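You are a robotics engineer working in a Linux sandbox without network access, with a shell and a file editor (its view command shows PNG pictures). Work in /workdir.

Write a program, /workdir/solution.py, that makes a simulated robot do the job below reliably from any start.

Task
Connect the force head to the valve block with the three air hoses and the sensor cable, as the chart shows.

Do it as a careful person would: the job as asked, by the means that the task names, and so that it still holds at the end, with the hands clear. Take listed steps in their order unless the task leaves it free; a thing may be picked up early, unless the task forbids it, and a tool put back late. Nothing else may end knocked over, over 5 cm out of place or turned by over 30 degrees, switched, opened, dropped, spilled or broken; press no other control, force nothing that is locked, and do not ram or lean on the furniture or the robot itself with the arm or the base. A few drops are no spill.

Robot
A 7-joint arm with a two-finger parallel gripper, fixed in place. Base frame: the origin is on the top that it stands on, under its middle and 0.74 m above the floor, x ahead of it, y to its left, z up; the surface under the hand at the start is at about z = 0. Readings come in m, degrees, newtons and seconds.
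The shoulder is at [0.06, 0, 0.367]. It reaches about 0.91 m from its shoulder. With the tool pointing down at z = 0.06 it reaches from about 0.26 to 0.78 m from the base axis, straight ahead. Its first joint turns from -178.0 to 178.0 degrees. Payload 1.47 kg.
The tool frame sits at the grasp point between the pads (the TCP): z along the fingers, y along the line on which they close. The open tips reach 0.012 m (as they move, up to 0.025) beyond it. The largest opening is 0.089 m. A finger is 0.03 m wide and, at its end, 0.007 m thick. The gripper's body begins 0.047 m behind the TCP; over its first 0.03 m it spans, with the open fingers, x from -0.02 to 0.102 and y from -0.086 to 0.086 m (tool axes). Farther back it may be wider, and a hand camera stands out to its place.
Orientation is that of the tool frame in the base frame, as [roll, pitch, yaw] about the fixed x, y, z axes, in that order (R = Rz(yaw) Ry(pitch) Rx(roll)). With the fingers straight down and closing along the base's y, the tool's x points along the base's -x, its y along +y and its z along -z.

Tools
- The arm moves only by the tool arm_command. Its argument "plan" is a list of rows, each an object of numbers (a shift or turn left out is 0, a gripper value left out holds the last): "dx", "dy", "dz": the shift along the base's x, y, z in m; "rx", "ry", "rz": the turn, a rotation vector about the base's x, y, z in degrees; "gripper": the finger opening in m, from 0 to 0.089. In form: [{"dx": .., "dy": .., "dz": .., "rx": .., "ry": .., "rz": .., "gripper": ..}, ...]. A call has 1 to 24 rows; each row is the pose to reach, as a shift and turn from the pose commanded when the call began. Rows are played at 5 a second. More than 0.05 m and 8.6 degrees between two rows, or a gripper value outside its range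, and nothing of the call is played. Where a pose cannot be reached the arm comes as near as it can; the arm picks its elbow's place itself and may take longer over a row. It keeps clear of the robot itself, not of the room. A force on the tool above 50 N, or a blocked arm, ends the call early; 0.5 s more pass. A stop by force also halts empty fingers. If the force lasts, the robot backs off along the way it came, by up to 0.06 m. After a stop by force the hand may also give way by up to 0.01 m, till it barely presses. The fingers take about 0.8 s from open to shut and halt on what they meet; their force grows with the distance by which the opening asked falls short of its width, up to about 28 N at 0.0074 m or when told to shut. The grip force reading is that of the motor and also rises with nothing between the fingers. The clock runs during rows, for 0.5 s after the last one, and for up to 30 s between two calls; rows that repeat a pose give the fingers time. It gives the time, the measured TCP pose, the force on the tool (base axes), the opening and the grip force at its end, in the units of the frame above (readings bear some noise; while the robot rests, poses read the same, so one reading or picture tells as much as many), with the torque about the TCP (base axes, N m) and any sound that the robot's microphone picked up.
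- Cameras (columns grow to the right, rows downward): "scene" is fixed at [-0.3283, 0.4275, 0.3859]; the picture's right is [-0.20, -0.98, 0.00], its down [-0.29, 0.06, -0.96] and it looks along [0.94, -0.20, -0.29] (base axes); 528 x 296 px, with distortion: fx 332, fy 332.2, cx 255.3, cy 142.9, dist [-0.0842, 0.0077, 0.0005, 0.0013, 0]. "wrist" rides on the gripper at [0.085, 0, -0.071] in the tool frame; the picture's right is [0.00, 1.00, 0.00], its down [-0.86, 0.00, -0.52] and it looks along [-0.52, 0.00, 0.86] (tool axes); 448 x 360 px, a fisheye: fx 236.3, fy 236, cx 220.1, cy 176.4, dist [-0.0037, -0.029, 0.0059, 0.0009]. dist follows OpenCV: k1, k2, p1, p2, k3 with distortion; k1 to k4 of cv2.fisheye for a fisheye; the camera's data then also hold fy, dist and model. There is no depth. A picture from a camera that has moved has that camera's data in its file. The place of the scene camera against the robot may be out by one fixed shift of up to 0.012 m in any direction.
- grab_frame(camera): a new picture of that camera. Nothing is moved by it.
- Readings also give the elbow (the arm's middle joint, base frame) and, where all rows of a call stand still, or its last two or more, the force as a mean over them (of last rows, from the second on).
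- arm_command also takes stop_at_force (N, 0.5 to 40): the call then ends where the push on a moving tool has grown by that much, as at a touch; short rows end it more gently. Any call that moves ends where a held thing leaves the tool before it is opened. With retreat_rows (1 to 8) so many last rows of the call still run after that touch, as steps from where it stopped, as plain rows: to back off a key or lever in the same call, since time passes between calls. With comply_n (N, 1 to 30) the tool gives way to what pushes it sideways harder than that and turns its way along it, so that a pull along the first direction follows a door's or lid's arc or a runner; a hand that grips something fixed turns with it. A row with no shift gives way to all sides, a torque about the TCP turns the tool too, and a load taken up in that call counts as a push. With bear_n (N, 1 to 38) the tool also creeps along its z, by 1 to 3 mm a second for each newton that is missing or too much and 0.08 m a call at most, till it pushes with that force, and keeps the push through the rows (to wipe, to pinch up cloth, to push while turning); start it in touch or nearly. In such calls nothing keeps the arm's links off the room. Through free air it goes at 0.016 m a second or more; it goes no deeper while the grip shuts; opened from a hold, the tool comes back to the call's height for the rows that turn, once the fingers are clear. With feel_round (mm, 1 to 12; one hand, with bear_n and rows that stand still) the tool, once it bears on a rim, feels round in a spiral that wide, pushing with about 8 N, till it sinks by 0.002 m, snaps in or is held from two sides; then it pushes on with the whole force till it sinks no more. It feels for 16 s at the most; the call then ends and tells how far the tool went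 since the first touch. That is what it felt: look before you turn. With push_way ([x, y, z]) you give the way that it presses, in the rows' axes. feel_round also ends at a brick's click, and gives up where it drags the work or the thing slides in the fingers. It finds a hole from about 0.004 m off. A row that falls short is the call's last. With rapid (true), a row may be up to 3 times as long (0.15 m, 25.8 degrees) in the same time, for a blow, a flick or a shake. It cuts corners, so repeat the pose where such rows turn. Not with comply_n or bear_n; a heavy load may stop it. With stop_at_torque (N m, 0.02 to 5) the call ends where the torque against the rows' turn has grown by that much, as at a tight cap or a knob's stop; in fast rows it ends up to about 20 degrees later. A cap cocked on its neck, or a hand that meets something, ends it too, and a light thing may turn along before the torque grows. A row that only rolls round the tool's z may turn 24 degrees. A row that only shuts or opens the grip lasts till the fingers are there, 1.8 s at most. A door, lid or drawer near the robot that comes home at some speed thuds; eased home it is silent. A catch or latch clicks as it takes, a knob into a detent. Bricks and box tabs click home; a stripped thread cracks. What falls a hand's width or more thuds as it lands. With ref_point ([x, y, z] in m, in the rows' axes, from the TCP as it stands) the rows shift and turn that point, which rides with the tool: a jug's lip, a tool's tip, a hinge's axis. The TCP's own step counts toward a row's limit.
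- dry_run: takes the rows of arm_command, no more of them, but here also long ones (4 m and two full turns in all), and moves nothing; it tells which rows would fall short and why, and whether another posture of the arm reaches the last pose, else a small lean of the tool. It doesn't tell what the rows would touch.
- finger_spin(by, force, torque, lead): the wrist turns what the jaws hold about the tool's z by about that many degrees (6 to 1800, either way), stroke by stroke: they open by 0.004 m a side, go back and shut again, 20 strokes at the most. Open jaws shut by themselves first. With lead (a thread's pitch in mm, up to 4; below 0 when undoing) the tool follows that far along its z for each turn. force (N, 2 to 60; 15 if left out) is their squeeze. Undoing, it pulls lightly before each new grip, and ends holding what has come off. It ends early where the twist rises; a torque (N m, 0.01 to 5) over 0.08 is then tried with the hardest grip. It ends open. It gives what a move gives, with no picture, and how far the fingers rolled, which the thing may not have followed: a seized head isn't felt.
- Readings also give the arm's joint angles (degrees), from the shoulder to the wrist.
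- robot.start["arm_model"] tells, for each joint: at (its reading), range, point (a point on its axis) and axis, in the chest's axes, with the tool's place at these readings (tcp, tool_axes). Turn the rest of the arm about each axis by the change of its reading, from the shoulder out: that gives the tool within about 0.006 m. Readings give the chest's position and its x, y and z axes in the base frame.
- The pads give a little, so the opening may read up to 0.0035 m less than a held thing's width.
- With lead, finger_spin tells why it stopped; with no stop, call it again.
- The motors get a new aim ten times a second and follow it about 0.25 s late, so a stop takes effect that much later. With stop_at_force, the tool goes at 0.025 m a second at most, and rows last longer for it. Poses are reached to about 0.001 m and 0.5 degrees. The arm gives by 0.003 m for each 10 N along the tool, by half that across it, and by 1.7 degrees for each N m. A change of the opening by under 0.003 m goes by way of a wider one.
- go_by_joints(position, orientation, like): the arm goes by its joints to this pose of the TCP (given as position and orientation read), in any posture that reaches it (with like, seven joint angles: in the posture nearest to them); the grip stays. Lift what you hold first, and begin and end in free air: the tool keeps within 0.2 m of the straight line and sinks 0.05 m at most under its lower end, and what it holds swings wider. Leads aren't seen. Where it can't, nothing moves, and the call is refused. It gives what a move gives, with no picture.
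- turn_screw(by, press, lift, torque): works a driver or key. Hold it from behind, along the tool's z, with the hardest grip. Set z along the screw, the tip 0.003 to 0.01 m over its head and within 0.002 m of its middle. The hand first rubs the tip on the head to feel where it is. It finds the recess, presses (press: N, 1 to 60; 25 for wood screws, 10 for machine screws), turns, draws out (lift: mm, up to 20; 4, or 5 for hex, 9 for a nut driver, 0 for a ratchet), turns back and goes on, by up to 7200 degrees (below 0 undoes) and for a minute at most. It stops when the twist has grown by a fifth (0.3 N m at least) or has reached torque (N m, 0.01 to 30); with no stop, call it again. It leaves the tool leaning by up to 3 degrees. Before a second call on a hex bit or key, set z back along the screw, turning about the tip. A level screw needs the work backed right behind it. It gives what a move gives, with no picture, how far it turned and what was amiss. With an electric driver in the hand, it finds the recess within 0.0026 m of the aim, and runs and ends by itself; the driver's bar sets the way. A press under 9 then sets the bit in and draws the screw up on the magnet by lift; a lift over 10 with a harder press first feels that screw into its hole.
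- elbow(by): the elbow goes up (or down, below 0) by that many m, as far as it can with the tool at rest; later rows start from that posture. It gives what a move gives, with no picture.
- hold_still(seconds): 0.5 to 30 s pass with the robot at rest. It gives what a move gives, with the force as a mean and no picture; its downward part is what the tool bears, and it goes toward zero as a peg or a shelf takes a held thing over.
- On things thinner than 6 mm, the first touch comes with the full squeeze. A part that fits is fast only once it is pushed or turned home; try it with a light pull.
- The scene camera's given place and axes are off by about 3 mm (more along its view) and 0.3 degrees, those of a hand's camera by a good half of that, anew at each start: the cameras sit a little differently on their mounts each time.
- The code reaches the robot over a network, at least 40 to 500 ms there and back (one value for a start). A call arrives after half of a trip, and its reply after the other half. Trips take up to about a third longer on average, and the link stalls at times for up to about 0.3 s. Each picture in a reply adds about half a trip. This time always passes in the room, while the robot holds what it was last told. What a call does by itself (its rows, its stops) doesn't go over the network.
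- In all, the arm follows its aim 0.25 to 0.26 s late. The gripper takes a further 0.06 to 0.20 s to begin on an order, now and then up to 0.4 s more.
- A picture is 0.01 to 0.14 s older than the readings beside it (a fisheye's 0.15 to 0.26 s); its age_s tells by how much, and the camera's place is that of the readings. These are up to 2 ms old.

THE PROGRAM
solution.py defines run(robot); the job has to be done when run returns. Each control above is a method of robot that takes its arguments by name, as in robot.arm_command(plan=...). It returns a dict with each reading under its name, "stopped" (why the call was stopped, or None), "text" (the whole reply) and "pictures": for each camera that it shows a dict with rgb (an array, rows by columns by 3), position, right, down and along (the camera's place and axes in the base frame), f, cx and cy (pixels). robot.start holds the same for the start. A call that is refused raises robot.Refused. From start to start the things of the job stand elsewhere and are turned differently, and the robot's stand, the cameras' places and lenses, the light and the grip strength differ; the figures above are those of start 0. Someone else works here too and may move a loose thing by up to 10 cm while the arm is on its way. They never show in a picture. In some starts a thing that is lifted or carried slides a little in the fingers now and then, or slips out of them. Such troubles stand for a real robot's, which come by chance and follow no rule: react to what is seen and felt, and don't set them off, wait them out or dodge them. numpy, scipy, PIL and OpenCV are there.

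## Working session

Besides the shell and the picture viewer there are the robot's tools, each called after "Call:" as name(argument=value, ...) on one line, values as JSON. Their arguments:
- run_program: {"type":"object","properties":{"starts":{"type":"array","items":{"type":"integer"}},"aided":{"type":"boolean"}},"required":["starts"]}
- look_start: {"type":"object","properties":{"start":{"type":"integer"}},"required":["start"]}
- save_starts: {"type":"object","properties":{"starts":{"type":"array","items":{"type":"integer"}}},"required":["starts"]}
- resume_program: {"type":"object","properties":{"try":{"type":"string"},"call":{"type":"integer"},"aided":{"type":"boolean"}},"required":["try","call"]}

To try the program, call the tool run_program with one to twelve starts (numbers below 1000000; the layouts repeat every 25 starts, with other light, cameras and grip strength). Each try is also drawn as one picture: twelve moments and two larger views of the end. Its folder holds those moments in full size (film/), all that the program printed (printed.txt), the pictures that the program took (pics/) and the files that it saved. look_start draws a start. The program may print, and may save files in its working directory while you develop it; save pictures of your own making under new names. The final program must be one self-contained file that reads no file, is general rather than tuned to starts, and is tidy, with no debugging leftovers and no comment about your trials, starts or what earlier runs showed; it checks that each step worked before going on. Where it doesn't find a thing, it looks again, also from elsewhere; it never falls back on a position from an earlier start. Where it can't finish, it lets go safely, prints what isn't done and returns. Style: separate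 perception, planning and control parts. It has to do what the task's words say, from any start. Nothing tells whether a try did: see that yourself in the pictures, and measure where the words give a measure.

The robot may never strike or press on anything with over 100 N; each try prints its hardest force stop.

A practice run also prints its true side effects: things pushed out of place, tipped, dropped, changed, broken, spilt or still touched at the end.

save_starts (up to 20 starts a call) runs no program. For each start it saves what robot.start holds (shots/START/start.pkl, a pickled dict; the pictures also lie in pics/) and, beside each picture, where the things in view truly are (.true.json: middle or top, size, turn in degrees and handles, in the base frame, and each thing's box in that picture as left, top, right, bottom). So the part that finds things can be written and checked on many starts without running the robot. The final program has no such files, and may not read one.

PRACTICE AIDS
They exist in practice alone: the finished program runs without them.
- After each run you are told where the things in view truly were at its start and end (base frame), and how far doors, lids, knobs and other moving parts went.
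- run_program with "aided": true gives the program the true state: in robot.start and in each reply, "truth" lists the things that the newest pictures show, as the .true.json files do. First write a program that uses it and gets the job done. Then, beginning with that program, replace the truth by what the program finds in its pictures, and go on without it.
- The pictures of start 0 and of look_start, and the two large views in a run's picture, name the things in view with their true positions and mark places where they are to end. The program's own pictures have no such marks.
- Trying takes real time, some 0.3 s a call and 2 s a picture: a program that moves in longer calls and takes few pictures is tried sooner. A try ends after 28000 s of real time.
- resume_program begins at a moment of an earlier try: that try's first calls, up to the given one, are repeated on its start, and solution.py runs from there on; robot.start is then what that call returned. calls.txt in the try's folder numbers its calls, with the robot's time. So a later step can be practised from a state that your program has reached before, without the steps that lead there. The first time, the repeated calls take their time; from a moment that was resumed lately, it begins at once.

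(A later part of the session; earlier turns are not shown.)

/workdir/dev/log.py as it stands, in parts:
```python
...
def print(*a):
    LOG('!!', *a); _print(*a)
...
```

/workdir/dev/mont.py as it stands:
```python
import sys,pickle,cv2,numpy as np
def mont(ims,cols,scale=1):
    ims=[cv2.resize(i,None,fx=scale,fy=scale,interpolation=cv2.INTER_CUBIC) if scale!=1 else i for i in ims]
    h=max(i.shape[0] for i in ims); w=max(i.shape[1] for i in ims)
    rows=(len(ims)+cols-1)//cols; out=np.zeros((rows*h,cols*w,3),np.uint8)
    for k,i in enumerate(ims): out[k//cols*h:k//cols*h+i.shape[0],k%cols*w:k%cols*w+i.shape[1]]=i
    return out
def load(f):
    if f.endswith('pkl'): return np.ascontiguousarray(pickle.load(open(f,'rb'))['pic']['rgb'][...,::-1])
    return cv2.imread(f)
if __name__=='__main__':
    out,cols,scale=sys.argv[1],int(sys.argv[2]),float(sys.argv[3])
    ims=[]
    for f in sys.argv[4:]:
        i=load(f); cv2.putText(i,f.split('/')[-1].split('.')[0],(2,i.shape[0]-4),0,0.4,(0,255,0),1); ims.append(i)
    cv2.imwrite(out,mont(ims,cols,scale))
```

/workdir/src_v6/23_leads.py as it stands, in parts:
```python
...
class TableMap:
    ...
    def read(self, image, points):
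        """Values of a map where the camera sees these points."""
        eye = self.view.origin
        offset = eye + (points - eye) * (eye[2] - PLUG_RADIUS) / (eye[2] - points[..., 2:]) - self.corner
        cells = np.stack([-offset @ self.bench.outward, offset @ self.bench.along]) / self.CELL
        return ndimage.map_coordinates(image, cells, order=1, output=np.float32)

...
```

```bash
cd /workdir; grep -v option runs/024_start508/log.txt | cut -c1-220 | head -150
```

```text
t40 v10 plan red -1 G(0.168 0.285 t0 h-145 st0.035 f-145 r0) None
t48 v11 seen G(0.167 0.284 t0 h-144 st0.035 f-144 r-8) 0.58 [3.00 -26.50 74.20 159.20 44.70 37.60 1.80]
t54 v11 down 0.20 0.0000 [-0.20 -0.80 0.70]
t58 v12 astride 1.75 0 0.45
t60 v12 grip [0.17 0.28 0.0270] 0.0145
t66 v13 held [-0.43 -0.12 -0.11] 0 -0.12 0.50 0.0145 [-21.70 18.30 40.70 153.60 -44.10 16.90 -75.20]
t71 v13 felt 10.19 [7.05 -7.37 -0.16]
t74 v13 pushed 0.0153 True [10.88 -10.78 -1.65] -0.90
t83 v14 plan yellow -1 G(0.395 0.237 t0 h-132 st0.253 f-121 r0) G(0.437 0.325 t0 h-162 st0.253 f-151 r0)
t90 v15 seen G(0.398 0.241 t0 h-131 st0.258 f-119 r0) 4.78 [-74.30 -23.50 111.60 138.90 37.00 38.10 -39.10]
t96 v15 down 0.30 0.0000 [-0.20 -0.50 -0.20]
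t99 v15 grip [0.40 0.24 0.0263] 0.0052
t116 v15 carried True False 0.437 0.325 0.045 h-162 [-1.00 0.70 -0.50] 0.0052 True
t127 v16 plan yellow -1 G(0.400 0.229 t0 h-127 st0.253 f-127 r0) G(0.447 0.359 t0 h-157 st0.253 f-157 r0)
t134 v17 seen G(0.398 0.231 t0 h-125 st0.253 f-125 r0) 2.52 [-79.40 -19.30 115.70 139.70 30.70 35.80 -40.70]
t140 v17 down 0.50 0.0000 [0.50 -0.20 0.30]
t143 v17 grip [0.40 0.23 0.0263] 0.0040
t160 v17 carried True False 0.447 0.359 0.045 h-157 [-0.40 0.20 -0.10] 0.0040 True
t175 v18 plan yellow -1 G(0.348 0.230 t0 h-133 st0.109 f-133 r0) G(0.328 0.211 t0 h-163 st0.109 f-163 r0)
t181 v19 seen G(0.348 0.231 t0 h-136 st0.109 f-136 r0) 1.65 [-54.00 -18.90 96.60 148.00 34.80 34.70 -34.00]
t187 v19 down 0.20 0.0000 [-0.20 0.60 1.70]
t190 v19 grip [0.35 0.23 0.0261] 0.0044
t205 v19 carried True False 0.328 0.211 0.045 h-163 [-0.70 0.30 2.10] 0.0044 True
t217 v20 plan yellow -1 G(0.246 0.209 t0 h-190 st0.035 f-190 r20) None
t225 v21 seen G(0.241 0.210 t0 h-186 st0.035 f-186 r10) 0.21 [-15.10 -38.10 74.40 162.60 56.20 45.40 19.10]
t234 v21 down 0.20 0.0000 [-0.50 -0.50 1.70]
t237 v22 astride 6.20 0 0.35
t241 v22 grip [0.23 0.21 0.0264] 0.0145
t248 v23 held [-0.0776 0.82 -0.73] 0 0.26 0.43 0.0149 [3.60 19.10 22.20 147.20 -27.30 16.70 -83.90]
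t253 v23 felt 11.70 [8.57 -7.98 0.50]
t255 v23 pushed 0.0121 False [8.85 -8.31 0.66] 0.10
t260 v24 sits yellow -1 -0.34 -11.18 -0.13 [0.51 0.30 0.30]
t263 v25 sits yellow -1 -0.15 -6.28 -1.73 [0.0000 0.0000 0.29]
t265 v26 sits yellow -1 -0.29 -12.31 -0.0827 [0.48 0.38 0.18]
t269 v27 plan yellow -1 G(0.348 0.238 t0 h-123 st0.173 f-123 r0) G(0.469 0.381 t0 h-138 st0.173 f-138 r0)
t275 v28 seen G(0.349 0.238 t0 h-123 st0.173 f-123 r0) 2.04 [-57.50 -15.80 100.40 147.30 29.40 33.40 -39.20]
t282 v28 down 0.60 0.0000 [-0.60 -1.60 1.00]
t284 v28 grip [0.35 0.24 0.0265] 0.0043
t303 v28 carried True False 0.469 0.381 0.045 h-138 [-0.60 -0.70 -0.40] 0.0043 True
t317 v29 plan yellow -1 G(0.290 0.104 t0 h-20 st0.077 f-20 r0) G(0.428 0.328 t0 h-125 st0.077 f-125 r0)
t323 v30 seen None None [0.30 -23.60 30.90 171.80 23.50 30.80 -151.70]
t323 v30 !! Trouble with the yellow lead's plug on the near block: it cannot be taken where it was seen.
t329 v31 plan yellow -1 G(0.272 0.187 t0 h-203 st0.181 f-203 r0) G(0.420 0.312 t0 h-173 st0.181 f-173 r0)
t338 v32 seen G(0.276 0.196 t0 h-199 st0.181 f-199 r0) 2.09 [-24.50 -41.40 76.50 161.80 59.30 48.40 22.50]
t342 v33 seen G(0.274 0.191 t0 h-199 st0.181 f-199 r0) 2.09 [-26.20 -39.80 78.30 160.00 58.40 47.40 20.30]
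t346 v34 seen G(0.275 0.193 t0 h-199 st0.181 f-199 r0) 2.09 [-25.20 -40.00 77.20 161.10 58.60 47.30 19.70]
t354 v34 down 0.40 0.0000 [0.30 0.0000 0.50]
t357 v34 grip [0.27 0.19 0.0254] 0.0000
t357 v34 !! Trouble with the yellow lead's plug on the near block: the fingers did not close on it alone.
t366 v35 plan yellow -1 G(0.295 0.178 t0 h-201 st0.205 f-201 r0) G(0.441 0.324 t0 h-171 st0.205 f-171 r0)
t376 v36 seen G(0.294 0.189 t0 h-202 st0.210 f-202 r0) 2.55 [6.50 -13.50 34.20 163.70 15.60 28.40 47.50]
t379 v37 seen G(0.288 0.188 t0 h-200 st0.215 f-200 r0) 2.39 [6.60 -12.50 35.70 162.80 15.10 28.30 50.50]
t387 v37 down 0.30 0.0000 [0.40 0.30 -0.30]
t389 v37 grip [0.29 0.19 0.0258] 0.0001
t389 v37 !! Trouble with the yellow lead's plug on the near block: the fingers did not close on it alone.
t400 v38 plan black -1 G(0.266 0.225 t0 h-135 st0.109 f-135 r0) G(0.297 0.207 t0 h-120 st0.109 f-120 r0)
t408 v39 seen G(0.266 0.225 t0 h-137 st0.109 f-137 r0) 1.65 [-21.70 -32.20 77.90 158.50 51.70 41.90 -33.90]
t415 v39 down 0.30 0.0000 [-1.00 -0.20 0.20]
t418 v39 grip [0.27 0.22 0.0262] 0.0057
t432 v39 carried True False 0.297 0.207 0.045 h-120 [-0.70 0.0000 0.50] 0.0057 True
t442 v40 plan black -1 G(0.259 0.143 t0 h-121 st0.035 f-121 r0) None
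t448 v41 seen G(0.259 0.143 t0 h-122 st0.035 f-122 r0) 0.0000 [0.30 -29.50 46.10 171.80 37.50 35.80 -48.90]
t456 v41 down 0.40 0.0000 [-0.20 -0.20 0.30]
t458 v42 astride 0.51 0 0.86
t460 v42 grip [0.26 0.14 0.0260] 0.0149
t466 v43 held [0.36 -0.25 0.37] 0 -0.48 0.68 0.0149 [20.30 3.90 1.80 171.70 -3.90 4.40 -109.00]
t470 v43 felt 8.01 [5.77 -5.55 -0.23]
t472 v43 pushed 0.0129 True [9.36 -8.87 -0.36] -0.1000
t481 v44 plan blue -1 G(0.195 0.241 t0 h-147 st0.035 f-147 r0) None
t488 v45 seen G(0.195 0.241 t0 h-147 st0.035 f-147 r-8) 0.50 [1.90 -32.40 69.40 163.90 50.30 40.70 -7.80]
t495 v45 down 0.40 0.0000 [0.70 -0.40 -0.80]
t498 v46 astride 1.76 0 0.52
t500 v46 grip [0.20 0.24 0.0271] 0.0149
t506 v47 held [-0.21 -0.30 0.0152] 0 -0.48 0.61 0.0149 [17.20 8.00 7.00 164.30 -8.70 7.90 -101.50]
t511 v47 felt 10.13 [7.52 -6.81 -0.45]
t513 v47 pushed 0.0108 False [7.77 -7.45 -1.29] -1.00
t518 v48 sits blue -1 0.60 3.94 -0.19 [0.68 0.87 0.61]
t526 v48 note reseat 0.0039 0.0350 0.0149 False
t531 v49 sits blue -1 0.60 4.22 -0.0111 [0.67 0.87 0.62]
t540 v49 note reseat 0.0042 0.0600 0.0094 False
t545 v50 sits blue -1 0.60 4.31 0.70 [0.67 0.88 0.61]
t553 v50 note reseat 0.0043 0.0600 0.0090 False
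t558 v51 sits blue -1 0.61 4.21 -0.0422 [0.68 0.87 0.65]
t564 v52 plan yellow 1 G(0.419 0.293 t0 h-81 st0.077 f99 r0) G(0.393 0.321 t0 h-156 st0.077 f24 r0)
t568 v53 seen G(0.420 0.293 t0 h-79 st0.077 f101 r0) 1.56 [45.30 15.50 -5.90 129.90 2.80 34.80 -61.70]
t575 v53 down 0.1000 0.0000 [-0.20 0.10 -0.20]
t578 v53 grip [0.42 0.29 0.0263] 0.0042
t589 v53 carried True False 0.393 0.321 0.045 h-156 [0.0000 0.90 0.40] 0.0042 False
t598 v54 plan yellow 1 G(0.434 0.333 t0 h-101 st0.077 f79 r0) G(0.551 0.483 t0 h-161 st0.077 f19 r0)
t604 v55 seen G(0.432 0.329 t0 h-101 st0.082 f79 r0) 1.59 [56.50 21.70 -15.10 121.20 8.70 38.00 -44.00]
t611 v55 down 0.40 0.0000 [-0.60 0.0000 0.70]
t614 v55 grip [0.43 0.33 0.0254] 0.0041
t631 v55 carried True False 0.551 0.483 0.045 h-161 [0.90 -0.20 -0.40] 0.0041 False
t645 v57 plan yellow 1 G(0.597 0.500 t14 h16 st0.035 f16 r0) None
t651 v58 seen G(0.597 0.501 t14 h16 st0.035 f16 r0) 0.53 [43.20 55.50 2.40 66.50 -11.80 46.50 -144.70]
t657 v58 down 0.31 14.00 [-0.40 -0.70 1.20]
t660 v59 astride 1.06 0 0.46
t662 v59 grip [0.59 0.50 0.0289] 0.0150
t667 v60 held [0.23 -0.50 0.71] 0 0.83 0.41 0.0150 [58.80 34.40 -20.00 120.00 -7.80 26.40 -86.00]
t672 v60 felt 10.90 [8.14 -7.28 0.39]
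t676 v60 pushed 0.0150 True [11.11 -10.10 0.0421] 13.90
t683 v61 plan red 1 G(0.468 0.523 t0 h-130 st0.077 f50 r0) G(0.553 0.451 t0 h-159 st0.077 f21 r0)
t690 v62 seen G(0.468 0.523 t0 h-129 st0.077 f51 r0) 1.56 [66.10 52.20 -21.60 72.00 19.70 59.10 -7.90]
t696 v62 down 0.30 0.0000 [-0.40 -0.20 1.10]
t699 v62 grip [0.47 0.52 0.0259] 0.0054
t713 v62 carried True False 0.553 0.451 0.045 h-159 [0.10 -0.10 -0.80] 0.0054 False
t723 v63 plan red 1 G(0.569 0.467 t0 h18 st0.035 f18 r0) None
t729 v64 seen G(0.569 0.467 t0 h18 st0.035 f18 r0) 0.0000 [41.10 57.10 2.10 59.90 -1.80 63.00 -154.60]
t735 v64 down 0.40 0.0000 [-0.40 -0.60 1.50]
t738 v65 astride 1.79 0 0.51
t740 v65 grip [0.57 0.47 0.0259] 0.0153
t745 v66 held [0.13 -0.41 0.32] 0 0.0761 0.49 0.0153 [42.30 39.10 -7.40 107.20 8.10 34.40 -106.10]
t750 v66 felt 10.57 [7.52 -7.43 0.36]
t754 v66 pushed 0.0157 True [11.65 -10.51 -1.18] -1.40
t762 v67 plan black 1 G(0.497 0.453 t0 h37 st0.035 f37 r0) None
t768 v68 seen G(0.497 0.453 t0 h38 st0.035 f38 r0) 0.0000 [38.80 43.10 9.40 85.10 -8.00 52.80 -167.00]
t774 v68 down 0.40 0.0000 [0.80 -0.20 -0.30]
t777 v69 astride 1.20 0 0.85
t779 v69 grip [0.50 0.45 0.0261] 0.0149
t785 v70 held [0.70 -0.39 0.71] 0 0.49 0.73 0.0149 [42.90 45.00 -7.90 96.50 8.30 39.00 -104.40]
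t790 v70 felt 8.17 [6.29 -5.26 0.88]
t793 v70 pushed 0.0131 True [9.95 -8.53 -0.0913] -1.10
t801 v71 plan blue 1 G(0.495 0.500 t0 h44 st0.035 f44 r0) None
t807 v72 seen G(0.495 0.500 t0 h44 st0.035 f44 r0) 0.0001 [41.60 50.70 11.30 71.90 -10.10 58.90 -170.00]
t813 v72 down 0.40 0.0000 [0.20 -0.60 0.80]
t815 v73 astride -0.42 0 0.58
t817 v73 grip [0.50 0.50 0.0261] 0.0144
t823 v74 held [0.52 -0.32 0.48] 0 1.01 0.53 0.0144 [39.70 52.10 -4.20 82.50 4.30 45.40 -100.80]
t828 v74 felt 9.06 [6.97 -5.84 0.47]
t832 v74 pushed 0.0142 True [10.87 -9.25 -0.52] -1.20
t841 v75 sits red -1 0.53 0.42 0.44 [0.74 0.83 0.58]
t841 v75 sits blue -1 0.56 4.69 1.52 [0.64 0.86 0.64]
t841 v75 sits black -1 0.65 0.70 1.18 [0.73 0.89 0.74]
t844 v76 sits red 1 0.51 -0.50 -0.0713 [0.75 0.80 0.58]
t844 v76 sits yellow 1 0.48 0.40 0.55 [0.42 0.91 0.51]
t844 v76 sits black 1 0.77 0.41 0.10 [0.74 0.94 0.85]
t844 v76 sits blue 1 0.60 -0.61 -0.49 [0.69 0.88 0.63]
t855 v76 note reseat 0.0047 0.0350 0.0149 True
t860 v77 sits blue -1 0.59 -0.30 0.65 [0.69 0.88 0.61]
t862 v78 plan yellow -1 G(0.336 0.305 t0 h-112 st0.197 f-101 r0) G(0.232 0.208 t0 h-137 st0.197 f-126 r0)
t868 v79 seen G(0.328 0.308 t0 h-112 st0.197 f-112 r0) 2.49 [32.00 8.70 15.70 140.00 -5.20 32.60 -15.90]
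t871 v80 seen G(0.327 0.304 t0 h-112 st0.202 f-112 r0) 2.46 [32.60 8.30 16.10 140.60 -5.00 32.40 -14.10]
t878 v80 down 0.30 0.0000 [1.40 0.50 0.60]
t881 v80 grip [0.33 0.30 0.0264] 0.0053
t886 v80 carried True True 0.328 0.309 0.117 h-113 [1.10 -3.70 -1.60] 0.0053 True
t892 v80 carried False True 0.254 0.229 0.110 h-131 [5.30 1.20 -1.10] 0.0053 True
t892 v80 !! Trouble with the yellow lead's plug on the near block: the hose caught on something.
t909 v81 plan yellow -1 G(0.295 0.253 t0 h-75 st0.157 f-86 r0) G(0.178 0.253 t0 h-127 st0.157 f-138 r0)
t914 v82 seen G(0.286 0.257 t0 h-87 st0.162 f-99 r0) 4.78 [30.40 -3.80 17.10 154.70 1.70 28.80 -59.00]
t918 v83 seen G(0.285 0.262 t0 h-92 st0.167 f-104 r0) 4.85 [30.50 -3.00 18.50 154.80 2.20 28.30 -45.60]
```

View /workdir/runs/024_start508/film.png

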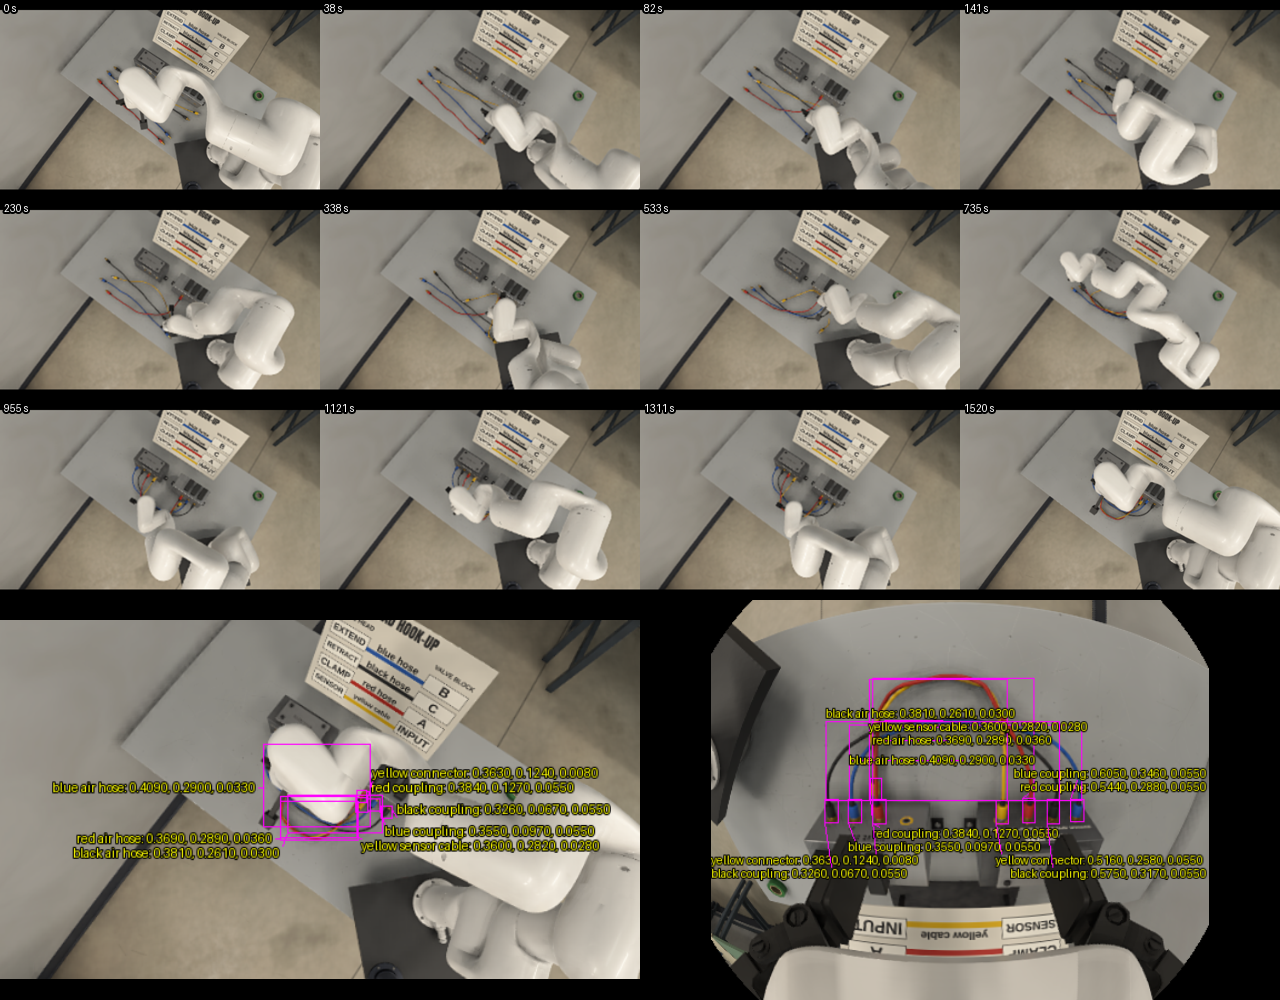

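```bash
cd /workdir; python - <<'E'
import re
t=open('runs/024_start508/replies.txt').read().split('--- ')[1:]
for b in t:
    m=re.search(r'time_s: ([\d.]+)',b)
    if not m: continue
    tt=float(m.group(1))
    if 246<tt<260 or 506<tt<556 or 846<tt<858:
        print(b.replace('\n',' | ')[:900]); print()
E
```

```text
0.383 0.188 0.074 h-45 None {} | time_s: 247.6 | position: [0.3822, 0.1891, 0.0727] | orientation: [-179.9, 0.5, 134.9] | wrist_force: [1.3, -0.3, -1.3] | mean force: [0.14, -0.2, -0.8] | torque: [0.0, 0.04, -0.02] | width: 0.0149 | finger_force: 27.6 | joint angles: [3.6, 19.1, 22.2, 147.2, -27.3, 16.7, -83.9] | elbow: [0.1991, 0.0297, 0.6273] | joints allow a turn about the tool's z of: [330.0, -120.0] | chest position: [-0.0, -0.0, 0.3672] | chest axes: [[1.0, 0.0, 0.0], [0.0, 1.0, 0.0], [0.0, 0.0, 1.0]] | 

0.393 0.176 0.075 h-45 None {} | time_s: 249.4 | position: [0.3928, 0.1775, 0.0747] | orientation: [-179.9, 0.5, 134.9] | wrist_force: [0.8, -0.4, -0.4] | torque: [0.0, 0.0, 0.03] | width: 0.0149 | finger_force: 27.6 | joint angles: [1.3, 19.1, 22.4, 146.6, -26.7, 17.3, -86.7] | elbow: [0.2005, 0.0226, 0.6288] | joints allow a turn about the tool's z of: [330.0, -120.0] | chest position: [-0.0, -0.0, 0.3672] | chest axes: [[1.0, 0.0, 0.0], [0.0, 1.0, 0.0], [0.0, 0.0, 1.0]] | 

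0.432 0.137 0.075 h-45 None {'stop_at_force': 12} | time_s: 252.7 | position: [0.4066, 0.1632, 0.075] | orientation: [-179.8, 0.5, 135.2] | wrist_force: [-0.2, 0.8, -0.4] | torque: [0.02, 0.05, -0.01] | width: 0.0149 | finger_force: 27.9 | joint angles: [-1.3, 19.7, 22.3, 145.3, -26.4, 18.0, -90.1] | elbow: [0.2065, 0.0173, 0.6248] | joints allow a turn about the tool's z of: [330.0, -110.0] | chest position: [-0.0, -0.0, 0.3672] | chest axes: [[1.0, 0.0, 0.0], [0.0, 1.0, 0.0], [0.0, 0.0, 1.0]] | stopped in row 13: the force on the tool changed by as much as was asked; the commanded pose now lies on the row's line, as far along as the tool got | 

0.445 0.124 0.075 h-45 None {'stop_at_force': 29} | time_s: 255.2 | position: [0.4069, 0.1627, 0.0754] | orientation: [179.9, 0.1, 135.2] | wrist_force: [-1.4, 1.4, 0.5] | torque: [0.02, -0.02, -0.05] | width: 0.0149 | finger_force: 27.6 | joint angles: [-2.3, 19.7, 23.0, 145.5, -25.8, 17.7, -91.0] | elbow: [0.2033, 0.0118, 0.6279] | joints allow a turn about the tool's z of: [330.0, -110.0] | chest position: [-0.0, -0.0, 0.3672] | chest axes: [[1.0, 0.0, 0.0], [0.0, 1.0, 0.0], [0.0, 0.0, 1.0]] | stopped in row 9: the force on the tool changed by as much as was asked; the commanded pose now lies on the row's line, as far along as the tool got | 

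0.407 0.163 0.075 h-45 0.024 {} | time_s: 256.8 | position: [0.4067, 0.1623, 0.074] | orientation: [180.0, 0.7, 134.7] | wrist_force: [0.2, 0.2, -0.1] | mean force: [-0.36, 0.49, 0.34] | torque: [-0.01, -0.01, -0.01] | width: 0.0245 | finger_force: 0.0 | joint angles: [-0.9, 19.8, 21.7, 145.6, -27.0, 17.5, -89.2] | elbow: [0.206, 0.0151, 0.6231] | joints allow a turn about the tool's z of: [330.0, -110.0] | chest position: [-0.0, -0.0, 0.3672] | chest axes: [[1.0, 0.0, 0.0], [0.0, 1.0, 0.0], [0.0, 0.0, 1.0]] | 

0.407 0.163 0.160 h-45 None {} | time_s: 258.5 | position: [0.406, 0.1625, 0.1593] | orientation: [180.0, 0.7, 134.7] | wrist_force: [0.2, 1.1, -0.5] | torque: [0.01, 0.04, -0.02] | width: 0.0245 | finger_force: 0.1 | joint angles: [-9.8, 2.1, 34.9, 147.0, -3.6, 31.1, -106.6] | elbow: [0.1163, 0.0184, 0.6587] | joints allow a turn about the tool's z of: [280.0, -70.0] | chest position: [-0.0, -0.0, 0.3672] | chest axes: [[1.0, 0.0, 0.0], [0.0, 1.0, 0.0], [0.0, 0.0, 1.0]] | 

0.322 0.129 0.075 h-46 None {} | time_s: 506.4 | position: [0.3203, 0.1288, 0.0741] | orientation: [-179.9, 0.2, 134.2] | wrist_force: [0.4, 0.0, -0.6] | mean force: [-0.15, 0.34, -0.33] | torque: [-0.03, -0.04, 0.0] | width: 0.0149 | finger_force: 27.8 | joint angles: [17.2, 8.0, 7.0, 164.3, -8.7, 7.9, -101.5] | elbow: [0.149, 0.0332, 0.6502] | joints allow a turn about the tool's z of: [330.0, -120.0] | chest position: [-0.0, -0.0, 0.3672] | chest axes: [[1.0, 0.0, 0.0], [0.0, 1.0, 0.0], [0.0, 0.0, 1.0]] | 

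0.332 0.118 0.075 h-45 None {} | time_s: 508.1 | position: [0.3316, 0.1182, 0.0749] | orientation: [-179.9, 0.2, 134.7] | wrist_force: [0.9, -0.9, 0.1] | torque: [0.0, 0.01, 0.0] | width: 0.0149 | finger_force: 27.7 | joint angles: [14.6, 8.3, 6.9, 163.3, -8.3, 8.5, -105.0] | elbow: [0.1487, 0.029, 0.6506] | joints allow a turn about the tool's z of: [340.0, -110.0] | chest position: [-0.0, -0.0, 0.3672] | chest axes: [[1.0, 0.0, 0.0], [0.0, 1.0, 0.0], [0.0, 0.0, 1.0]] | 

0.371 0.079 0.075 h-45 None {'stop_at_force': 12} | time_s: 511.0 | position: [0.3447, 0.1064, 0.0742] | orientation: [179.9, 0.0, 135.1] | wrist_force: [-0.9, 1.3, -0.7] | torque: [-0.01, -0.02, 0.02] | width: 0.0149 | finger_force: 27.7 | joint angles: [11.3, 9.3, 7.2, 162.0, -7.5, 8.7, -109.2] | elbow: [0.1547, 0.0247, 0.6487] | joints allow a turn about the tool's z of: [340.0, -110.0] | chest position: [-0.0, -0.0, 0.3672] | chest axes: [[1.0, 0.0, 0.0], [0.0, 1.0, 0.0], [0.0, 0.0, 1.0]] | stopped in row 11: the force on the tool changed by as much as was asked; the commanded pose now lies on the row's line, as far along as the tool got | 

0.383 0.067 0.075 h-45 None {'stop_at_force': 29} | time_s: 513.4 | position: [0.3446, 0.1049, 0.074] | orientation: [-179.8, -1.0, 136.6] | wrist_force: [-1.2, 3.1, 0.3] | torque: [0.06, 0.02, 0.02] | width: 0.0149 | finger_force: 27.6 | joint angles: [8.2, 9.6, 10.0, 161.5, -4.9, 9.8, -113.6] | elbow: [0.1568, 0.0231, 0.6454] | joints allow a turn about the tool's z of: [340.0, -110.0] | chest position: [-0.0, -0.0, 0.3672] | chest axes: [[1.0, 0.0, 0.0], [0.0, 1.0, 0.0], [0.0, 0.0, 1.0]] | stopped in row 8: the force on the tool changed by as much as was asked; the commanded pose now lies on the row's line, as far along as the tool got | 

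0.345 0.105 0.075 h-43 0.024 {} | time_s: 515.0 | position: [0.3459, 0.1047, 0.0739] | orientation: [-179.8, -1.0, 136.6] | wrist_force: [-0.1, -0.1, 0.4] | mean force: [-0.22, 0.65, 0.22] | torque: [0.02, 0.03, -0.01] | width: 0.0238 | finger_force: 0.0 | joint angles: [8.2, 9.7, 10.0, 161.3, -5.0, 9.9, -113.7] | elbow: [0.1578, 0.0235, 0.6495] | joints allow a turn about the tool's z of: [340.0, -110.0] | chest position: [-0.0, -0.0, 0.3672] | chest axes: [[1.0, 0.0, 0.0], [0.0, 1.0, 0.0], [0.0, 0.0, 1.0]] | 

0.345 0.105 0.160 h-43 None {} | time_s: 516.7 | position: [0.3455, 0.1031, 0.1591] | orientation: [-179.9, -1.0, 136.6] | wrist_force: [0.0, 0.3, 0.4] | torque: [0.0, -0.03, -0.01] | width: 0.0238 | finger_force: 0.1 | joint angles: [7.1, -12.0, 13.5, 161.7, 7.1, 30.8, -122.5] | elbow: [0.0479, 0.0103, 0.665] | joints allow a turn about the tool's z of: [340.0, -60.0] | chest position: [-0.0, -0.0, 0.3672] | chest axes: [[1.0, 0.0, 0.0], [0.0, 1.0, 0.0], [0.0, 0.0, 1.0]] | 

0.350 0.130 0.170 h-45 0.089 {} | time_s: 518.4 | position: [0.3495, 0.1282, 0.1691] | orientation: [179.9, 0.1, 134.8] | wrist_force: [-0.9, -0.6, 0.0] | mean force: [-0.09, 0.09, -0.25] | torque: [0.0, 0.01, 0.0] | width: 0.0887 | finger_force: 0.1 | joint angles: [8.4, -12.0, 16.7, 159.4, 6.4, 32.2, -115.5] | elbow: [0.0451, 0.013, 0.6639] | joints allow a turn about the tool's z of: [330.0, -60.0] | chest position: [-0.0, -0.0, 0.3672] | chest axes: [[1.0, 0.0, 0.0], [0.0, 1.0, 0.0], [0.0, 0.0, 1.0]] | 

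0.345 0.106 0.110 h-45 0.024 {} | time_s: 520.4 | position: [0.3446, 0.1041, 0.1104] | orientation: [179.8, 0.1, 134.9] | wrist_force: [0.1, -0.2, -0.7] | mean force: [0.28, -0.02, -0.41] | torque: [-0.01, -0.02, -0.03] | width: 0.0235 | finger_force: 0.1 | joint angles: [5.4, -0.5, 14.8, 163.1, 0.5, 17.1, -115.2] | elbow: [0.1082, 0.0172, 0.6584] | joints allow a turn about the tool's z of: [290.0, -60.0] | chest position: [-0.0, -0.0, 0.3672] | chest axes: [[1.0, 0.0, 0.0], [0.0, 1.0, 0.0], [0.0, 0.0, 1.0]] | 

0.345 0.106 0.073 h-45 None {'stop_at_force': 6} | time_s: 522.6 | position: [0.3446, 0.1044, 0.0725] | orientation: [179.8, 0.1, 134.9] | wrist_force: [0.3, 0.7, 0.9] | torque: [-0.03, -0.02, -0.02] | width: 0.0235 | finger_force: 0.0 | joint angles: [7.7, 9.9, 9.5, 162.0, -11.5, 8.2, -106.5] | elbow: [0.1597, 0.0236, 0.6452] | joints allow a turn about the tool's z of: [340.0, -110.0] | chest position: [-0.0, -0.0, 0.3672] | chest axes: [[1.0, 0.0, 0.0], [0.0, 1.0, 0.0], [0.0, 0.0, 1.0]] | 

0.345 0.106 0.073 h-45 0.0 {} | time_s: 524.3 | position: [0.3454, 0.1056, 0.0728] | orientation: [179.6, 0.1, 135.1] | wrist_force: [0.6, 2.9, 0.3] | mean force: [0.57, 1.79, 0.27] | torque: [0.02, -0.03, 0.06] | width: 0.0149 | finger_force: 28.1 | joint angles: [7.6, 9.9, 9.6, 162.0, -11.5, 8.0, -106.6] | elbow: [0.1597, 0.0236, 0.6452] | joints allow a turn about the tool's z of: [340.0, -110.0] | chest position: [-0.0, -0.0, 0.3672] | chest axes: [[1.0, 0.0, 0.0], [0.0, 1.0, 0.0], [0.0, 0.0, 1.0]] | 

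0.384 0.067 0.073 h-45 None {'stop_at_force': 29} | time_s: 526.5 | position: [0.3456, 0.104, 0.0717] | orientation: [179.8, -0.7, 136.6] | wrist_force: [-1.3, 2.4, 0.9] | torque: [0.07, -0.03, 0.04] | width: 0.0149 | finger_force: 28.1 | joint angles: [4.9, 10.3, 12.0, 161.6, -9.6, 8.7, -110.4] | elbow: [0.1598, 0.0197, 0.6454] | joints allow a turn about the tool's z of: [340.0, -110.0] | chest position: [-0.0, -0.0, 0.3672] | chest axes: [[1.0, 0.0, 0.0], [0.0, 1.0, 0.0], [0.0, 0.0, 1.0]] | stopped in row 8: the force on the tool changed by as much as was asked; the commanded pose now lies on the row's line, as far along as the tool got | 

0.346 0.104 0.073 h-43 0.024 {} | time_s: 528.0 | position: [0.3456, 0.1036, 0.0716] | orientation: [179.8, -0.7, 136.6] | wrist_force: [0.1, 0.4, 0.4] | mean force: [-0.19, 0.39, 0.35] | torque: [0.01, 0.0, 0.01] | width: 0.0235 | finger_force: 0.0 | joint angles: [4.8, 10.3, 12.0, 161.6, -9.6, 8.7, -110.5] | elbow: [0.1598, 0.0197, 0.6454] | joints allow a turn about the tool's z of: [340.0, -110.0] | chest position: [-0.0, -0.0, 0.3672] | chest axes: [[1.0, 0.0, 0.0], [0.0, 1.0, 0.0], [0.0, 0.0, 1.0]] | 

0.346 0.104 0.160 h-43 None {} | time_s: 529.6 | position: [0.3457, 0.1032, 0.1603] | orientation: [179.8, -0.7, 136.6] | wrist_force: [-0.5, -0.2, -0.2] | torque: [-0.04, 0.0, 0.0] | width: 0.0235 | finger_force: 0.0 | joint angles: [2.9, -12.8, 18.3, 162.0, 9.2, 30.6, -123.8] | elbow: [0.0425, 0.0134, 0.6637] | joints allow a turn about the tool's z of: [340.0, -60.0] | chest position: [-0.0, -0.0, 0.3672] | chest axes: [[1.0, 0.0, 0.0], [0.0, 1.0, 0.0], [0.0, 0.0, 1.0]] | 

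0.350 0.130 0.170 h-45 0.089 {} | time_s: 531.3 | position: [0.35, 0.1304, 0.1696] | orientation: [-180.0, 0.0, 134.8] | wrist_force: [0.8, 0.3, -0.3] | mean force: [0.05, 0.72, 0.04] | torque: [0.01, 0.01, 0.01] | width: 0.089 | finger_force: 0.0 | joint angles: [4.1, -12.2, 21.5, 159.1, 8.2, 32.6, -116.6] | elbow: [0.041, 0.0194, 0.6632] | joints allow a turn about the tool's z of: [330.0, -60.0] | chest position: [-0.0, -0.0, 0.3672] | chest axes: [[1.0, 0.0, 0.0], [0.0, 1.0, 0.0], [0.0, 0.0, 1.0]] | 

0.327 0.123 0.110 h-45 0.024 {} | time_s: 533.4 | position: [0.3264, 0.121, 0.1104] | orientation: [-179.9, 0.1, 134.9] | wrist_force: [-0.3, -0.4, -0.2] | mean force: [0.45, -0.06, -0.39] | torque: [-0.02, 0.01, -0.06] | width: 0.0234 | finger_force: 0.0 | joint angles: [2.5, -2.2, 22.7, 164.9, 2.6, 17.3, -112.2] | elbow: [0.0954, 0.0224, 0.662] | joints allow a turn about the tool's z of: [290.0, -60.0] | chest position: [-0.0, -0.0, 0.3672] | chest axes: [[1.0, 0.0, 0.0], [0.0, 1.0, 0.0], [0.0, 0.0, 1.0]] | 

0.327 0.123 0.073 h-45 None {'stop_at_force': 6} | time_s: 535.6 | position: [0.3268, 0.1223, 0.0716] | orientation: [-179.9, 0.1, 134.9] | wrist_force: [1.3, 0.9, 0.1] | torque: [0.01, -0.01, 0.01] | width: 0.0234 | finger_force: 0.1 | joint angles: [5.6, 9.5, 14.4, 163.3, -18.0, 8.0, -97.3] | elbow: [0.1552, 0.0213, 0.6475] | joints allow a turn about the tool's z of: [340.0, -120.0] | chest position: [-0.0, -0.0, 0.3672] | chest axes: [[1.0, 0.0, 0.0], [0.0, 1.0, 0.0], [0.0, 0.0, 1.0]] | 

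0.327 0.123 0.073 h-45 0.0 {} | time_s: 537.3 | position: [0.327, 0.1223, 0.0717] | orientation: [-179.9, 0.1, 134.9] | wrist_force: [1.0, -0.5, -0.8] | mean force: [0.18, 0.24, -0.06] | torque: [-0.02, -0.02, -0.03] | width: 0.0089 | finger_force: 27.8 | joint angles: [5.6, 9.5, 14.4, 163.3, -18.0, 8.0, -97.3] | elbow: [0.1552, 0.0213, 0.6475] | joints allow a turn about the tool's z of: [340.0, -120.0] | chest position: [-0.0, -0.0, 0.3672] | chest axes: [[1.0, 0.0, 0.0], [0.0, 1.0, 0.0], [0.0, 0.0, 1.0]] | 

0.366 0.085 0.073 h-45 None {'stop_at_force': 29} | time_s: 539.8 | position: [0.328, 0.1195, 0.0685] | orientation: [-179.6, -1.2, 136.4] | wrist_force: [0.0, 1.5, 2.4] | torque: [0.08, 0.04, -0.02] | width: 0.0094 | finger_force: 28.0 | joint angles: [2.0, 10.6, 17.1, 162.7, -15.6, 8.4, -102.1] | elbow: [0.1641, 0.0188, 0.6484] | joints allow a turn about the tool's z of: [340.0, -110.0] | chest position: [-0.0, -0.0, 0.3672] | chest axes: [[1.0, 0.0, 0.0], [0.0, 1.0, 0.0], [0.0, 0.0, 1.0]] | stopped in row 9: the force on the tool changed by as much as was asked; the commanded pose now lies on the row's line, as far along as the tool got | 

0.330 0.121 0.073 h-44 0.024 {} | time_s: 541.4 | position: [0.3274, 0.1188, 0.0679] | orientation: [-179.6, -1.2, 136.4] | wrist_force: [-0.3, -0.2, 0.8] | mean force: [-0.11, 0.56, 0.33] | torque: [0.0, 0.01, -0.02] | width: 0.0244 | finger_force: 0.2 | joint angles: [2.1, 10.7, 16.8, 162.8, -16.0, 8.2, -101.9] | elbow: [0.1641, 0.0188, 0.6484] | joints allow a turn about the tool's z of: [340.0, -110.0] | chest position: [-0.0, -0.0, 0.3672] | chest axes: [[1.0, 0.0, 0.0], [0.0, 1.0, 0.0], [0.0, 0.0, 1.0]] | 

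0.330 0.121 0.160 h-44 None {} | time_s: 543.1 | position: [0.3259, 0.1187, 0.156] | orientation: [-179.7, -1.1, 136.4] | wrist_force: [-0.8, -0.2, 0.1] | torque: [0.0, 0.02, 0.02] | width: 0.0244 | finger_force: 0.1 | joint angles: [-1.0, -14.9, 27.5, 163.7, 15.1, 31.1, -123.7] | elbow: [0.0285, 0.0265, 0.6627] | joints allow a turn about the tool's z of: [330.0, -60.0] | chest position: [-0.0, -0.0, 0.3672] | chest axes: [[1.0, 0.0, 0.0], [0.0, 1.0, 0.0], [0.0, 0.0, 1.0]] | 

0.350 0.130 0.170 h-45 0.089 {} | time_s: 544.8 | position: [0.3471, 0.1276, 0.1664] | orientation: [-179.6, 0.1, 135.1] | wrist_force: [-0.4, 0.1, -0.6] | mean force: [0.4, -0.14, -0.23] | torque: [0.0, 0.01, 0.0] | width: 0.0887 | finger_force: 0.1 | joint angles: [-2.8, -12.7, 28.9, 159.5, 11.0, 32.5, -118.9] | elbow: [0.0396, 0.024, 0.6613] | joints allow a turn about the tool's z of: [330.0, -60.0] | chest position: [-0.0, -0.0, 0.3672] | chest axes: [[1.0, 0.0, 0.0], [0.0, 1.0, 0.0], [0.0, 0.0, 1.0]] | 

0.327 0.123 0.110 h-45 0.024 {} | time_s: 546.8 | position: [0.3284, 0.1239, 0.1098] | orientation: [179.9, 0.0, 134.7] | wrist_force: [-0.5, 0.7, 0.2] | mean force: [0.25, 0.38, -0.65] | torque: [0.01, -0.01, -0.02] | width: 0.0241 | finger_force: 0.1 | joint angles: [-5.3, -1.7, 30.8, 164.4, 3.0, 17.0, -112.1] | elbow: [0.0995, 0.0234, 0.6587] | joints allow a turn about the tool's z of: [290.0, -60.0] | chest position: [-0.0, -0.0, 0.3672] | chest axes: [[1.0, 0.0, 0.0], [0.0, 1.0, 0.0], [0.0, 0.0, 1.0]] | 

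0.327 0.123 0.073 h-45 None {'stop_at_force': 6} | time_s: 549.1 | position: [0.328, 0.1237, 0.0714] | orientation: [179.9, 0.0, 134.7] | wrist_force: [0.0, 0.8, 0.0] | torque: [0.03, -0.01, -0.01] | width: 0.0241 | finger_force: 0.0 | joint angles: [-0.4, 10.2, 19.0, 162.8, -23.5, 8.2, -93.0] | elbow: [0.1603, 0.0156, 0.6466] | joints allow a turn about the tool's z of: [340.0, -120.0] | chest position: [-0.0, -0.0, 0.3672] | chest axes: [[1.0, 0.0, 0.0], [0.0, 1.0, 0.0], [0.0, 0.0, 1.0]] | 

0.327 0.123 0.073 h-45 0.0 {} | time_s: 550.8 | position: [0.328, 0.1236, 0.0714] | orientation: [179.9, 0.0, 134.7] | wrist_force: [0.3, -0.9, -0.5] | mean force: [0.22, 0.02, 0.14] | torque: [0.0, -0.02, -0.03] | width: 0.009 | finger_force: 27.6 | joint angles: [-0.4, 10.2, 19.0, 162.8, -23.5, 8.2, -93.0] | elbow: [0.1603, 0.0156, 0.6466] | joints allow a turn about the tool's z of: [340.0, -120.0] | chest position: [-0.0, -0.0, 0.3672] | chest axes: [[1.0, 0.0, 0.0], [0.0, 1.0, 0.0], [0.0, 0.0, 1.0]] | 

0.366 0.085 0.073 h-45 None {'stop_at_force': 29} | time_s: 553.2 | position: [0.3285, 0.1213, 0.0686] | orientation: [-179.7, -1.1, 136.0] | wrist_force: [1.3, -0.2, 1.8] | torque: [0.0, -0.01, -0.03] | width: 0.009 | finger_force: 28.1 | joint angles: [-3.3, 11.2, 21.2, 162.3, -21.6, 8.7, -97.0] | elbow: [0.1655, 0.0129, 0.646] | joints allow a turn about the tool's z of: [340.0, -110.0] | chest position: [-0.0, -0.0, 0.3672] | chest axes: [[1.0, 0.0, 0.0], [0.0, 1.0, 0.0], [0.0, 0.0, 1.0]] | stopped in row 9: the force on the tool changed by as much as was asked; the commanded pose now lies on the row's line, as far along as the tool got | 

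0.329 0.122 0.073 h-44 0.024 {} | time_s: 554.7 | position: [0.3275, 0.1216, 0.0676] | orientation: [-179.7, -1.1, 136.0] | wrist_force: [0.1, -0.1, 0.2] | mean force: [0.11, 0.16, 0.27] | torque: [-0.03, 0.04, 0.01] | width: 0.0242 | finger_force: 0.1 | joint angles: [-2.8, 11.4, 20.7, 162.3, -22.2, 8.4, -96.5] | elbow: [0.1676, 0.0134, 0.6471] | joints allow a turn about the tool's z of: [340.0, -110.0] | chest position: [-0.0, -0.0, 0.3672] | chest axes: [[1.0, 0.0, 0.0], [0.0, 1.0, 0.0], [0.0, 0.0, 1.0]] | 

0.344 0.106 0.110 h-45 0.024 {} | time_s: 848.4 | position: [0.3451, 0.1059, 0.1106] | orientation: [-179.9, -0.5, 135.0] | wrist_force: [-0.1, 0.3, -0.4] | mean force: [0.23, -0.07, -0.31] | torque: [0.02, -0.03, -0.01] | width: 0.0243 | finger_force: 0.2 | joint angles: [30.1, -0.3, -9.8, 162.5, 1.3, 18.1, -115.9] | elbow: [0.1066, 0.0203, 0.6592] | joints allow a turn about the tool's z of: [290.0, -60.0] | chest position: [-0.0, -0.0, 0.3672] | chest axes: [[1.0, 0.0, 0.0], [0.0, 1.0, 0.0], [0.0, 0.0, 1.0]] | 

0.344 0.106 0.073 h-45 None {'stop_at_force': 6} | time_s: 850.6 | position: [0.3455, 0.1073, 0.0737] | orientation: [-179.9, -0.6, 135.0] | wrist_force: [-0.3, -0.6, -0.5] | torque: [0.0, 0.03, 0.02] | width: 0.0243 | finger_force: 0.1 | joint angles: [28.6, 9.7, -6.0, 161.3, 9.2, 9.4, -121.4] | elbow: [0.1519, 0.0446, 0.6443] | joints allow a turn about the tool's z of: [340.0, -110.0] | chest position: [-0.0, -0.0, 0.3672] | chest axes: [[1.0, 0.0, 0.0], [0.0, 1.0, 0.0], [0.0, 0.0, 1.0]] | 

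0.344 0.106 0.073 h-45 0.0 {} | time_s: 852.3 | position: [0.3449, 0.107, 0.0734] | orientation: [-179.8, -0.6, 134.7] | wrist_force: [-1.3, -2.0, 0.6] | mean force: [-1.05, -1.1, 0.18] | torque: [-0.03, 0.02, -0.11] | width: 0.0149 | finger_force: 27.7 | joint angles: [28.7, 9.7, -6.2, 161.4, 9.2, 9.5, -121.2] | elbow: [0.152, 0.0423, 0.6446] | joints allow a turn about the tool's z of: [340.0, -110.0] | chest position: [-0.0, -0.0, 0.3672] | chest axes: [[1.0, 0.0, 0.0], [0.0, 1.0, 0.0], [0.0, 0.0, 1.0]] | 

0.383 0.067 0.073 h-45 None {'stop_at_force': 29} | time_s: 854.7 | position: [0.3485, 0.1029, 0.0733] | orientation: [-179.8, -1.3, 135.3] | wrist_force: [-0.7, -0.9, 0.1] | torque: [0.05, 0.03, -0.09] | width: 0.0149 | finger_force: 28.5 | joint angles: [25.9, 9.9, -4.6, 160.7, 10.6, 10.3, -124.3] | elbow: [0.1532, 0.0396, 0.65] | joints allow a turn about the tool's z of: [340.0, -110.0] | chest position: [-0.0, -0.0, 0.3672] | chest axes: [[1.0, 0.0, 0.0], [0.0, 1.0, 0.0], [0.0, 0.0, 1.0]] | heard: snap | stopped in row 9: the force on the tool changed by as much as was asked; the commanded pose now lies on the row's line, as far along as the tool got | 

0.348 0.102 0.073 h-45 0.024 {} | time_s: 856.2 | position: [0.3485, 0.1032, 0.0727] | orientation: [179.9, -0.9, 134.8] | wrist_force: [0.5, 0.3, -0.1] | mean force: [-0.31, -0.17, -0.12] | torque: [-0.01, -0.02, -0.02] | width: 0.0237 | finger_force: 0.1 | joint angles: [26.4, 10.1, -4.8, 161.0, 10.3, 9.3, -123.4] | elbow: [0.1518, 0.0413, 0.646] | joints allow a turn about the tool's z of: [340.0, -110.0] | chest position: [-0.0, -0.0, 0.3672] | chest axes: [[1.0, 0.0, 0.0], [0.0, 1.0, 0.0], [0.0, 0.0, 1.0]] | 

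0.348 0.102 0.160 h-45 None {} | time_s: 857.9 | position: [0.3486, 0.1031, 0.1614] | orientation: [-179.9, -0.4, 134.8] | wrist_force: [0.2, 0.3, -0.3] | torque: [0.01, -0.01, 0.01] | width: 0.0237 | finger_force: 0.0 | joint angles: [28.1, -12.0, -9.4, 161.4, -3.2, 30.7, -113.1] | elbow: [0.0556, -0.0118, 0.6622] | joints allow a turn about the tool's z of: [340.0, -70.0] | chest position: [-0.0, -0.0, 0.3672] | chest axes: [[1.0, 0.0, 0.0], [0.0, 1.0, 0.0], [0.0, 0.0, 1.0]] | 
```

```bash
cd /workdir; python dev/t_pull.py '024_*' | cut -c1-220; cat dev/show.py
```

```text
024_start500 blaN  0.5 bluN -0.5 redN -0.2 yelN -0.6 blaF  0.9 bluF -0.9 redF -0.5 yelF -0.6
024_start501 blaN  0.3 bluN -0.9 redN -0.4 yelN -0.3 blaF  0.5 bluF -1.1 redF -0.6 yelF -0.5
024_start502 blaN -0.4 bluN -1.4 redN -1.2 yelN -0.5 blaF  0.5 bluF -1.3 redF -0.5 yelF -0.6
024_start503 blaN  0.1 blaN  0.1 blaN  0.3 yelN -0.2 blaF  1.2 bluF -0.7 redF -0.6 yelF  0.1
024_start504 blaN  0.2 bluN -0.3 redN  0.0 yelN  0.3 blaF  0.6 bluF -0.4 redF -0.6 yelF -0.4
024_start505 blaN  0.2 bluN -0.7 redN -0.4 yelN -0.1 blaF -0.0 bluF -1.4 redF -1.4 yelF -1.3
024_start506 blaN -0.0 bluN -0.5 redN -0.3 yelN  0.1 blaF  0.4 bluF -1.1 redF -0.9 yelF -0.8
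024_start508 blaN -0.2 bluN -0.4 redN  0.5 blaF  0.8 bluF -0.7 redF  0.5 redF  1.3 yelF  0.1
024_start511 blaN -0.0 bluN -0.9 redN  0.0 yelN -0.1 blaF  1.3 bluF  0.4 redF  0.5 yelF  0.6
024_start513 blaN  0.4 bluN -1.1 redN -0.5 yelN -0.2 blaF  0.2 bluF -1.5 redF -0.8 yelF -1.5
024_start518 blaN  0.5 bluN -0.7 redN -0.3 yelN  0.1 blaF  1.4 bluF -0.0 redF  0.2 yelF  0.1
024_start523 blaN -0.6 bluN -1.5 redN -0.5 yelN -0.6 blaF  0.2 bluF -1.3 redF -1.0 yelF -0.7
[(2.0, 'near', 4, False), (1.9, 'far', 8, False), (1.8, 'near', 4, False), (1.8, 'near', 5, False), (1.5, 'near', 5, False), (1.4, 'far', 9, False), (1.0, 'near', 4, False), (0.9, 'near', 5, False), (0.9, 'near', 4, Fals
87 []
red [-1.38 -1.18 -0.45  0.51  1.31] 0.59
blue [-1.49 -1.46 -0.88 -0.04  0.36] 0.48
black [-0.63 -0.36  0.32  1.28  1.39] 0.47
yellow [-1.5  -1.27 -0.3   0.25  0.61] 0.49
28.0 024_start508 15 12NO 13 11NO 15 16 13 14
28.0 024_start518 16 16 15 13 13 15 21 17
28.1 024_start500 14 16 15 12 19 16 13 16
28.1 024_start502 20 20 14 16 20 19 20 22
28.1 024_start503 16 20 20 19 20 18NO 19 21 21
28.1 024_start504 14 14 15 12 20 15 14 12
28.1 024_start506 12NO 16 17 9NO 17 16 18 14 15
28.1 024_start511 15 15 15 13 14 13 14 13
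28.1 024_start513 14 16NO 15 13 16 15 21 14NO
28.1 024_start523 17 17 17 15 23 21 15 17
28.2 024_start501 20 16 15 13 22 20 14 16
28.2 024_start505 15 15 15 13 15 21 13 15
# show.py cols scale run:n,n,n ...
import sys,glob,cv2
sys.path.insert(0,'/workdir/dev')
from mont import mont
ims=[]
for a in sys.argv[3:]:
    r,ns=a.split(':'); run='/workdir/runs/'+r.replace('_','_start'); F=sorted(glob.glob(f'{run}/pics/*_wrist.png'))
    for n in ns.split(','):
        i=cv2.imread(F[int(n)]); cv2.putText(i,f'{r} v{n}',(2,i.shape[0]-4),0,0.45,(0,255,0),1); ims.append(i)
cv2.imwrite('/workdir/tmp/m.png',mont(ims,int(sys.argv[1]),float(sys.argv[2])))
```

```bash
cd /workdir; grep -n -E ' (24[5-9]|25[0-6]|50[5-9]|51[0-4])\.[0-9]' runs/024_start508/calls.txt | cut -c1-160; grep -rn "bear_n\|comply_n" --include=*.py . | grep -v "^./runs" | head; ls runs | head -40
```

```text
102:102 245.9 s arm_command
103:103 247.6 s arm_command
104:104 247.8 s grab_frame
105:105 249.4 s arm_command
106:106 252.7 s arm_command
107:107 255.2 s arm_command
108:108 256.8 s arm_command
214:214 506.4 s arm_command
215:215 506.6 s grab_frame
216:216 508.1 s arm_command
217:217 511.0 s arm_command
218:218 513.4 s arm_command
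./dev/base.py:36:            if kw.get('bear_n') or kw.get('comply_n'): s.p=np.array(r['position']); s.R=R_of(r['orientation'])
./dev/x_push.py:15:        arm._play([arm.pose] * 3, bear_n=9, feel_round=6, push_way=way.tolist())
./src_v1/40_arm.py:101:        self._play([self.pose] * 3, bear_n=25, feel_round=6, push_way=way.tolist())
./src_v2/40_arm.py:101:        self._play([self.pose] * 3, bear_n=25, feel_round=6, push_way=way.tolist())
002_start1
004_start0
005_start0
006_start0
007_start15
007_start8
008_start10
008_start11
008_start13
008_start14
008_start18
008_start19
008_start23
008_start9
009_start0
010_start0
011_start0
011_start15
011_start8
011_start9
012_start100
012_start108
012_start109
012_start110
012_start111
012_start115
012_start118
012_start123
013_start100
014_start100
015_start100
016_start100
017_start200
017_start208
017_start209
017_start210
017_start211
017_start215
017_start218
017_start223
```

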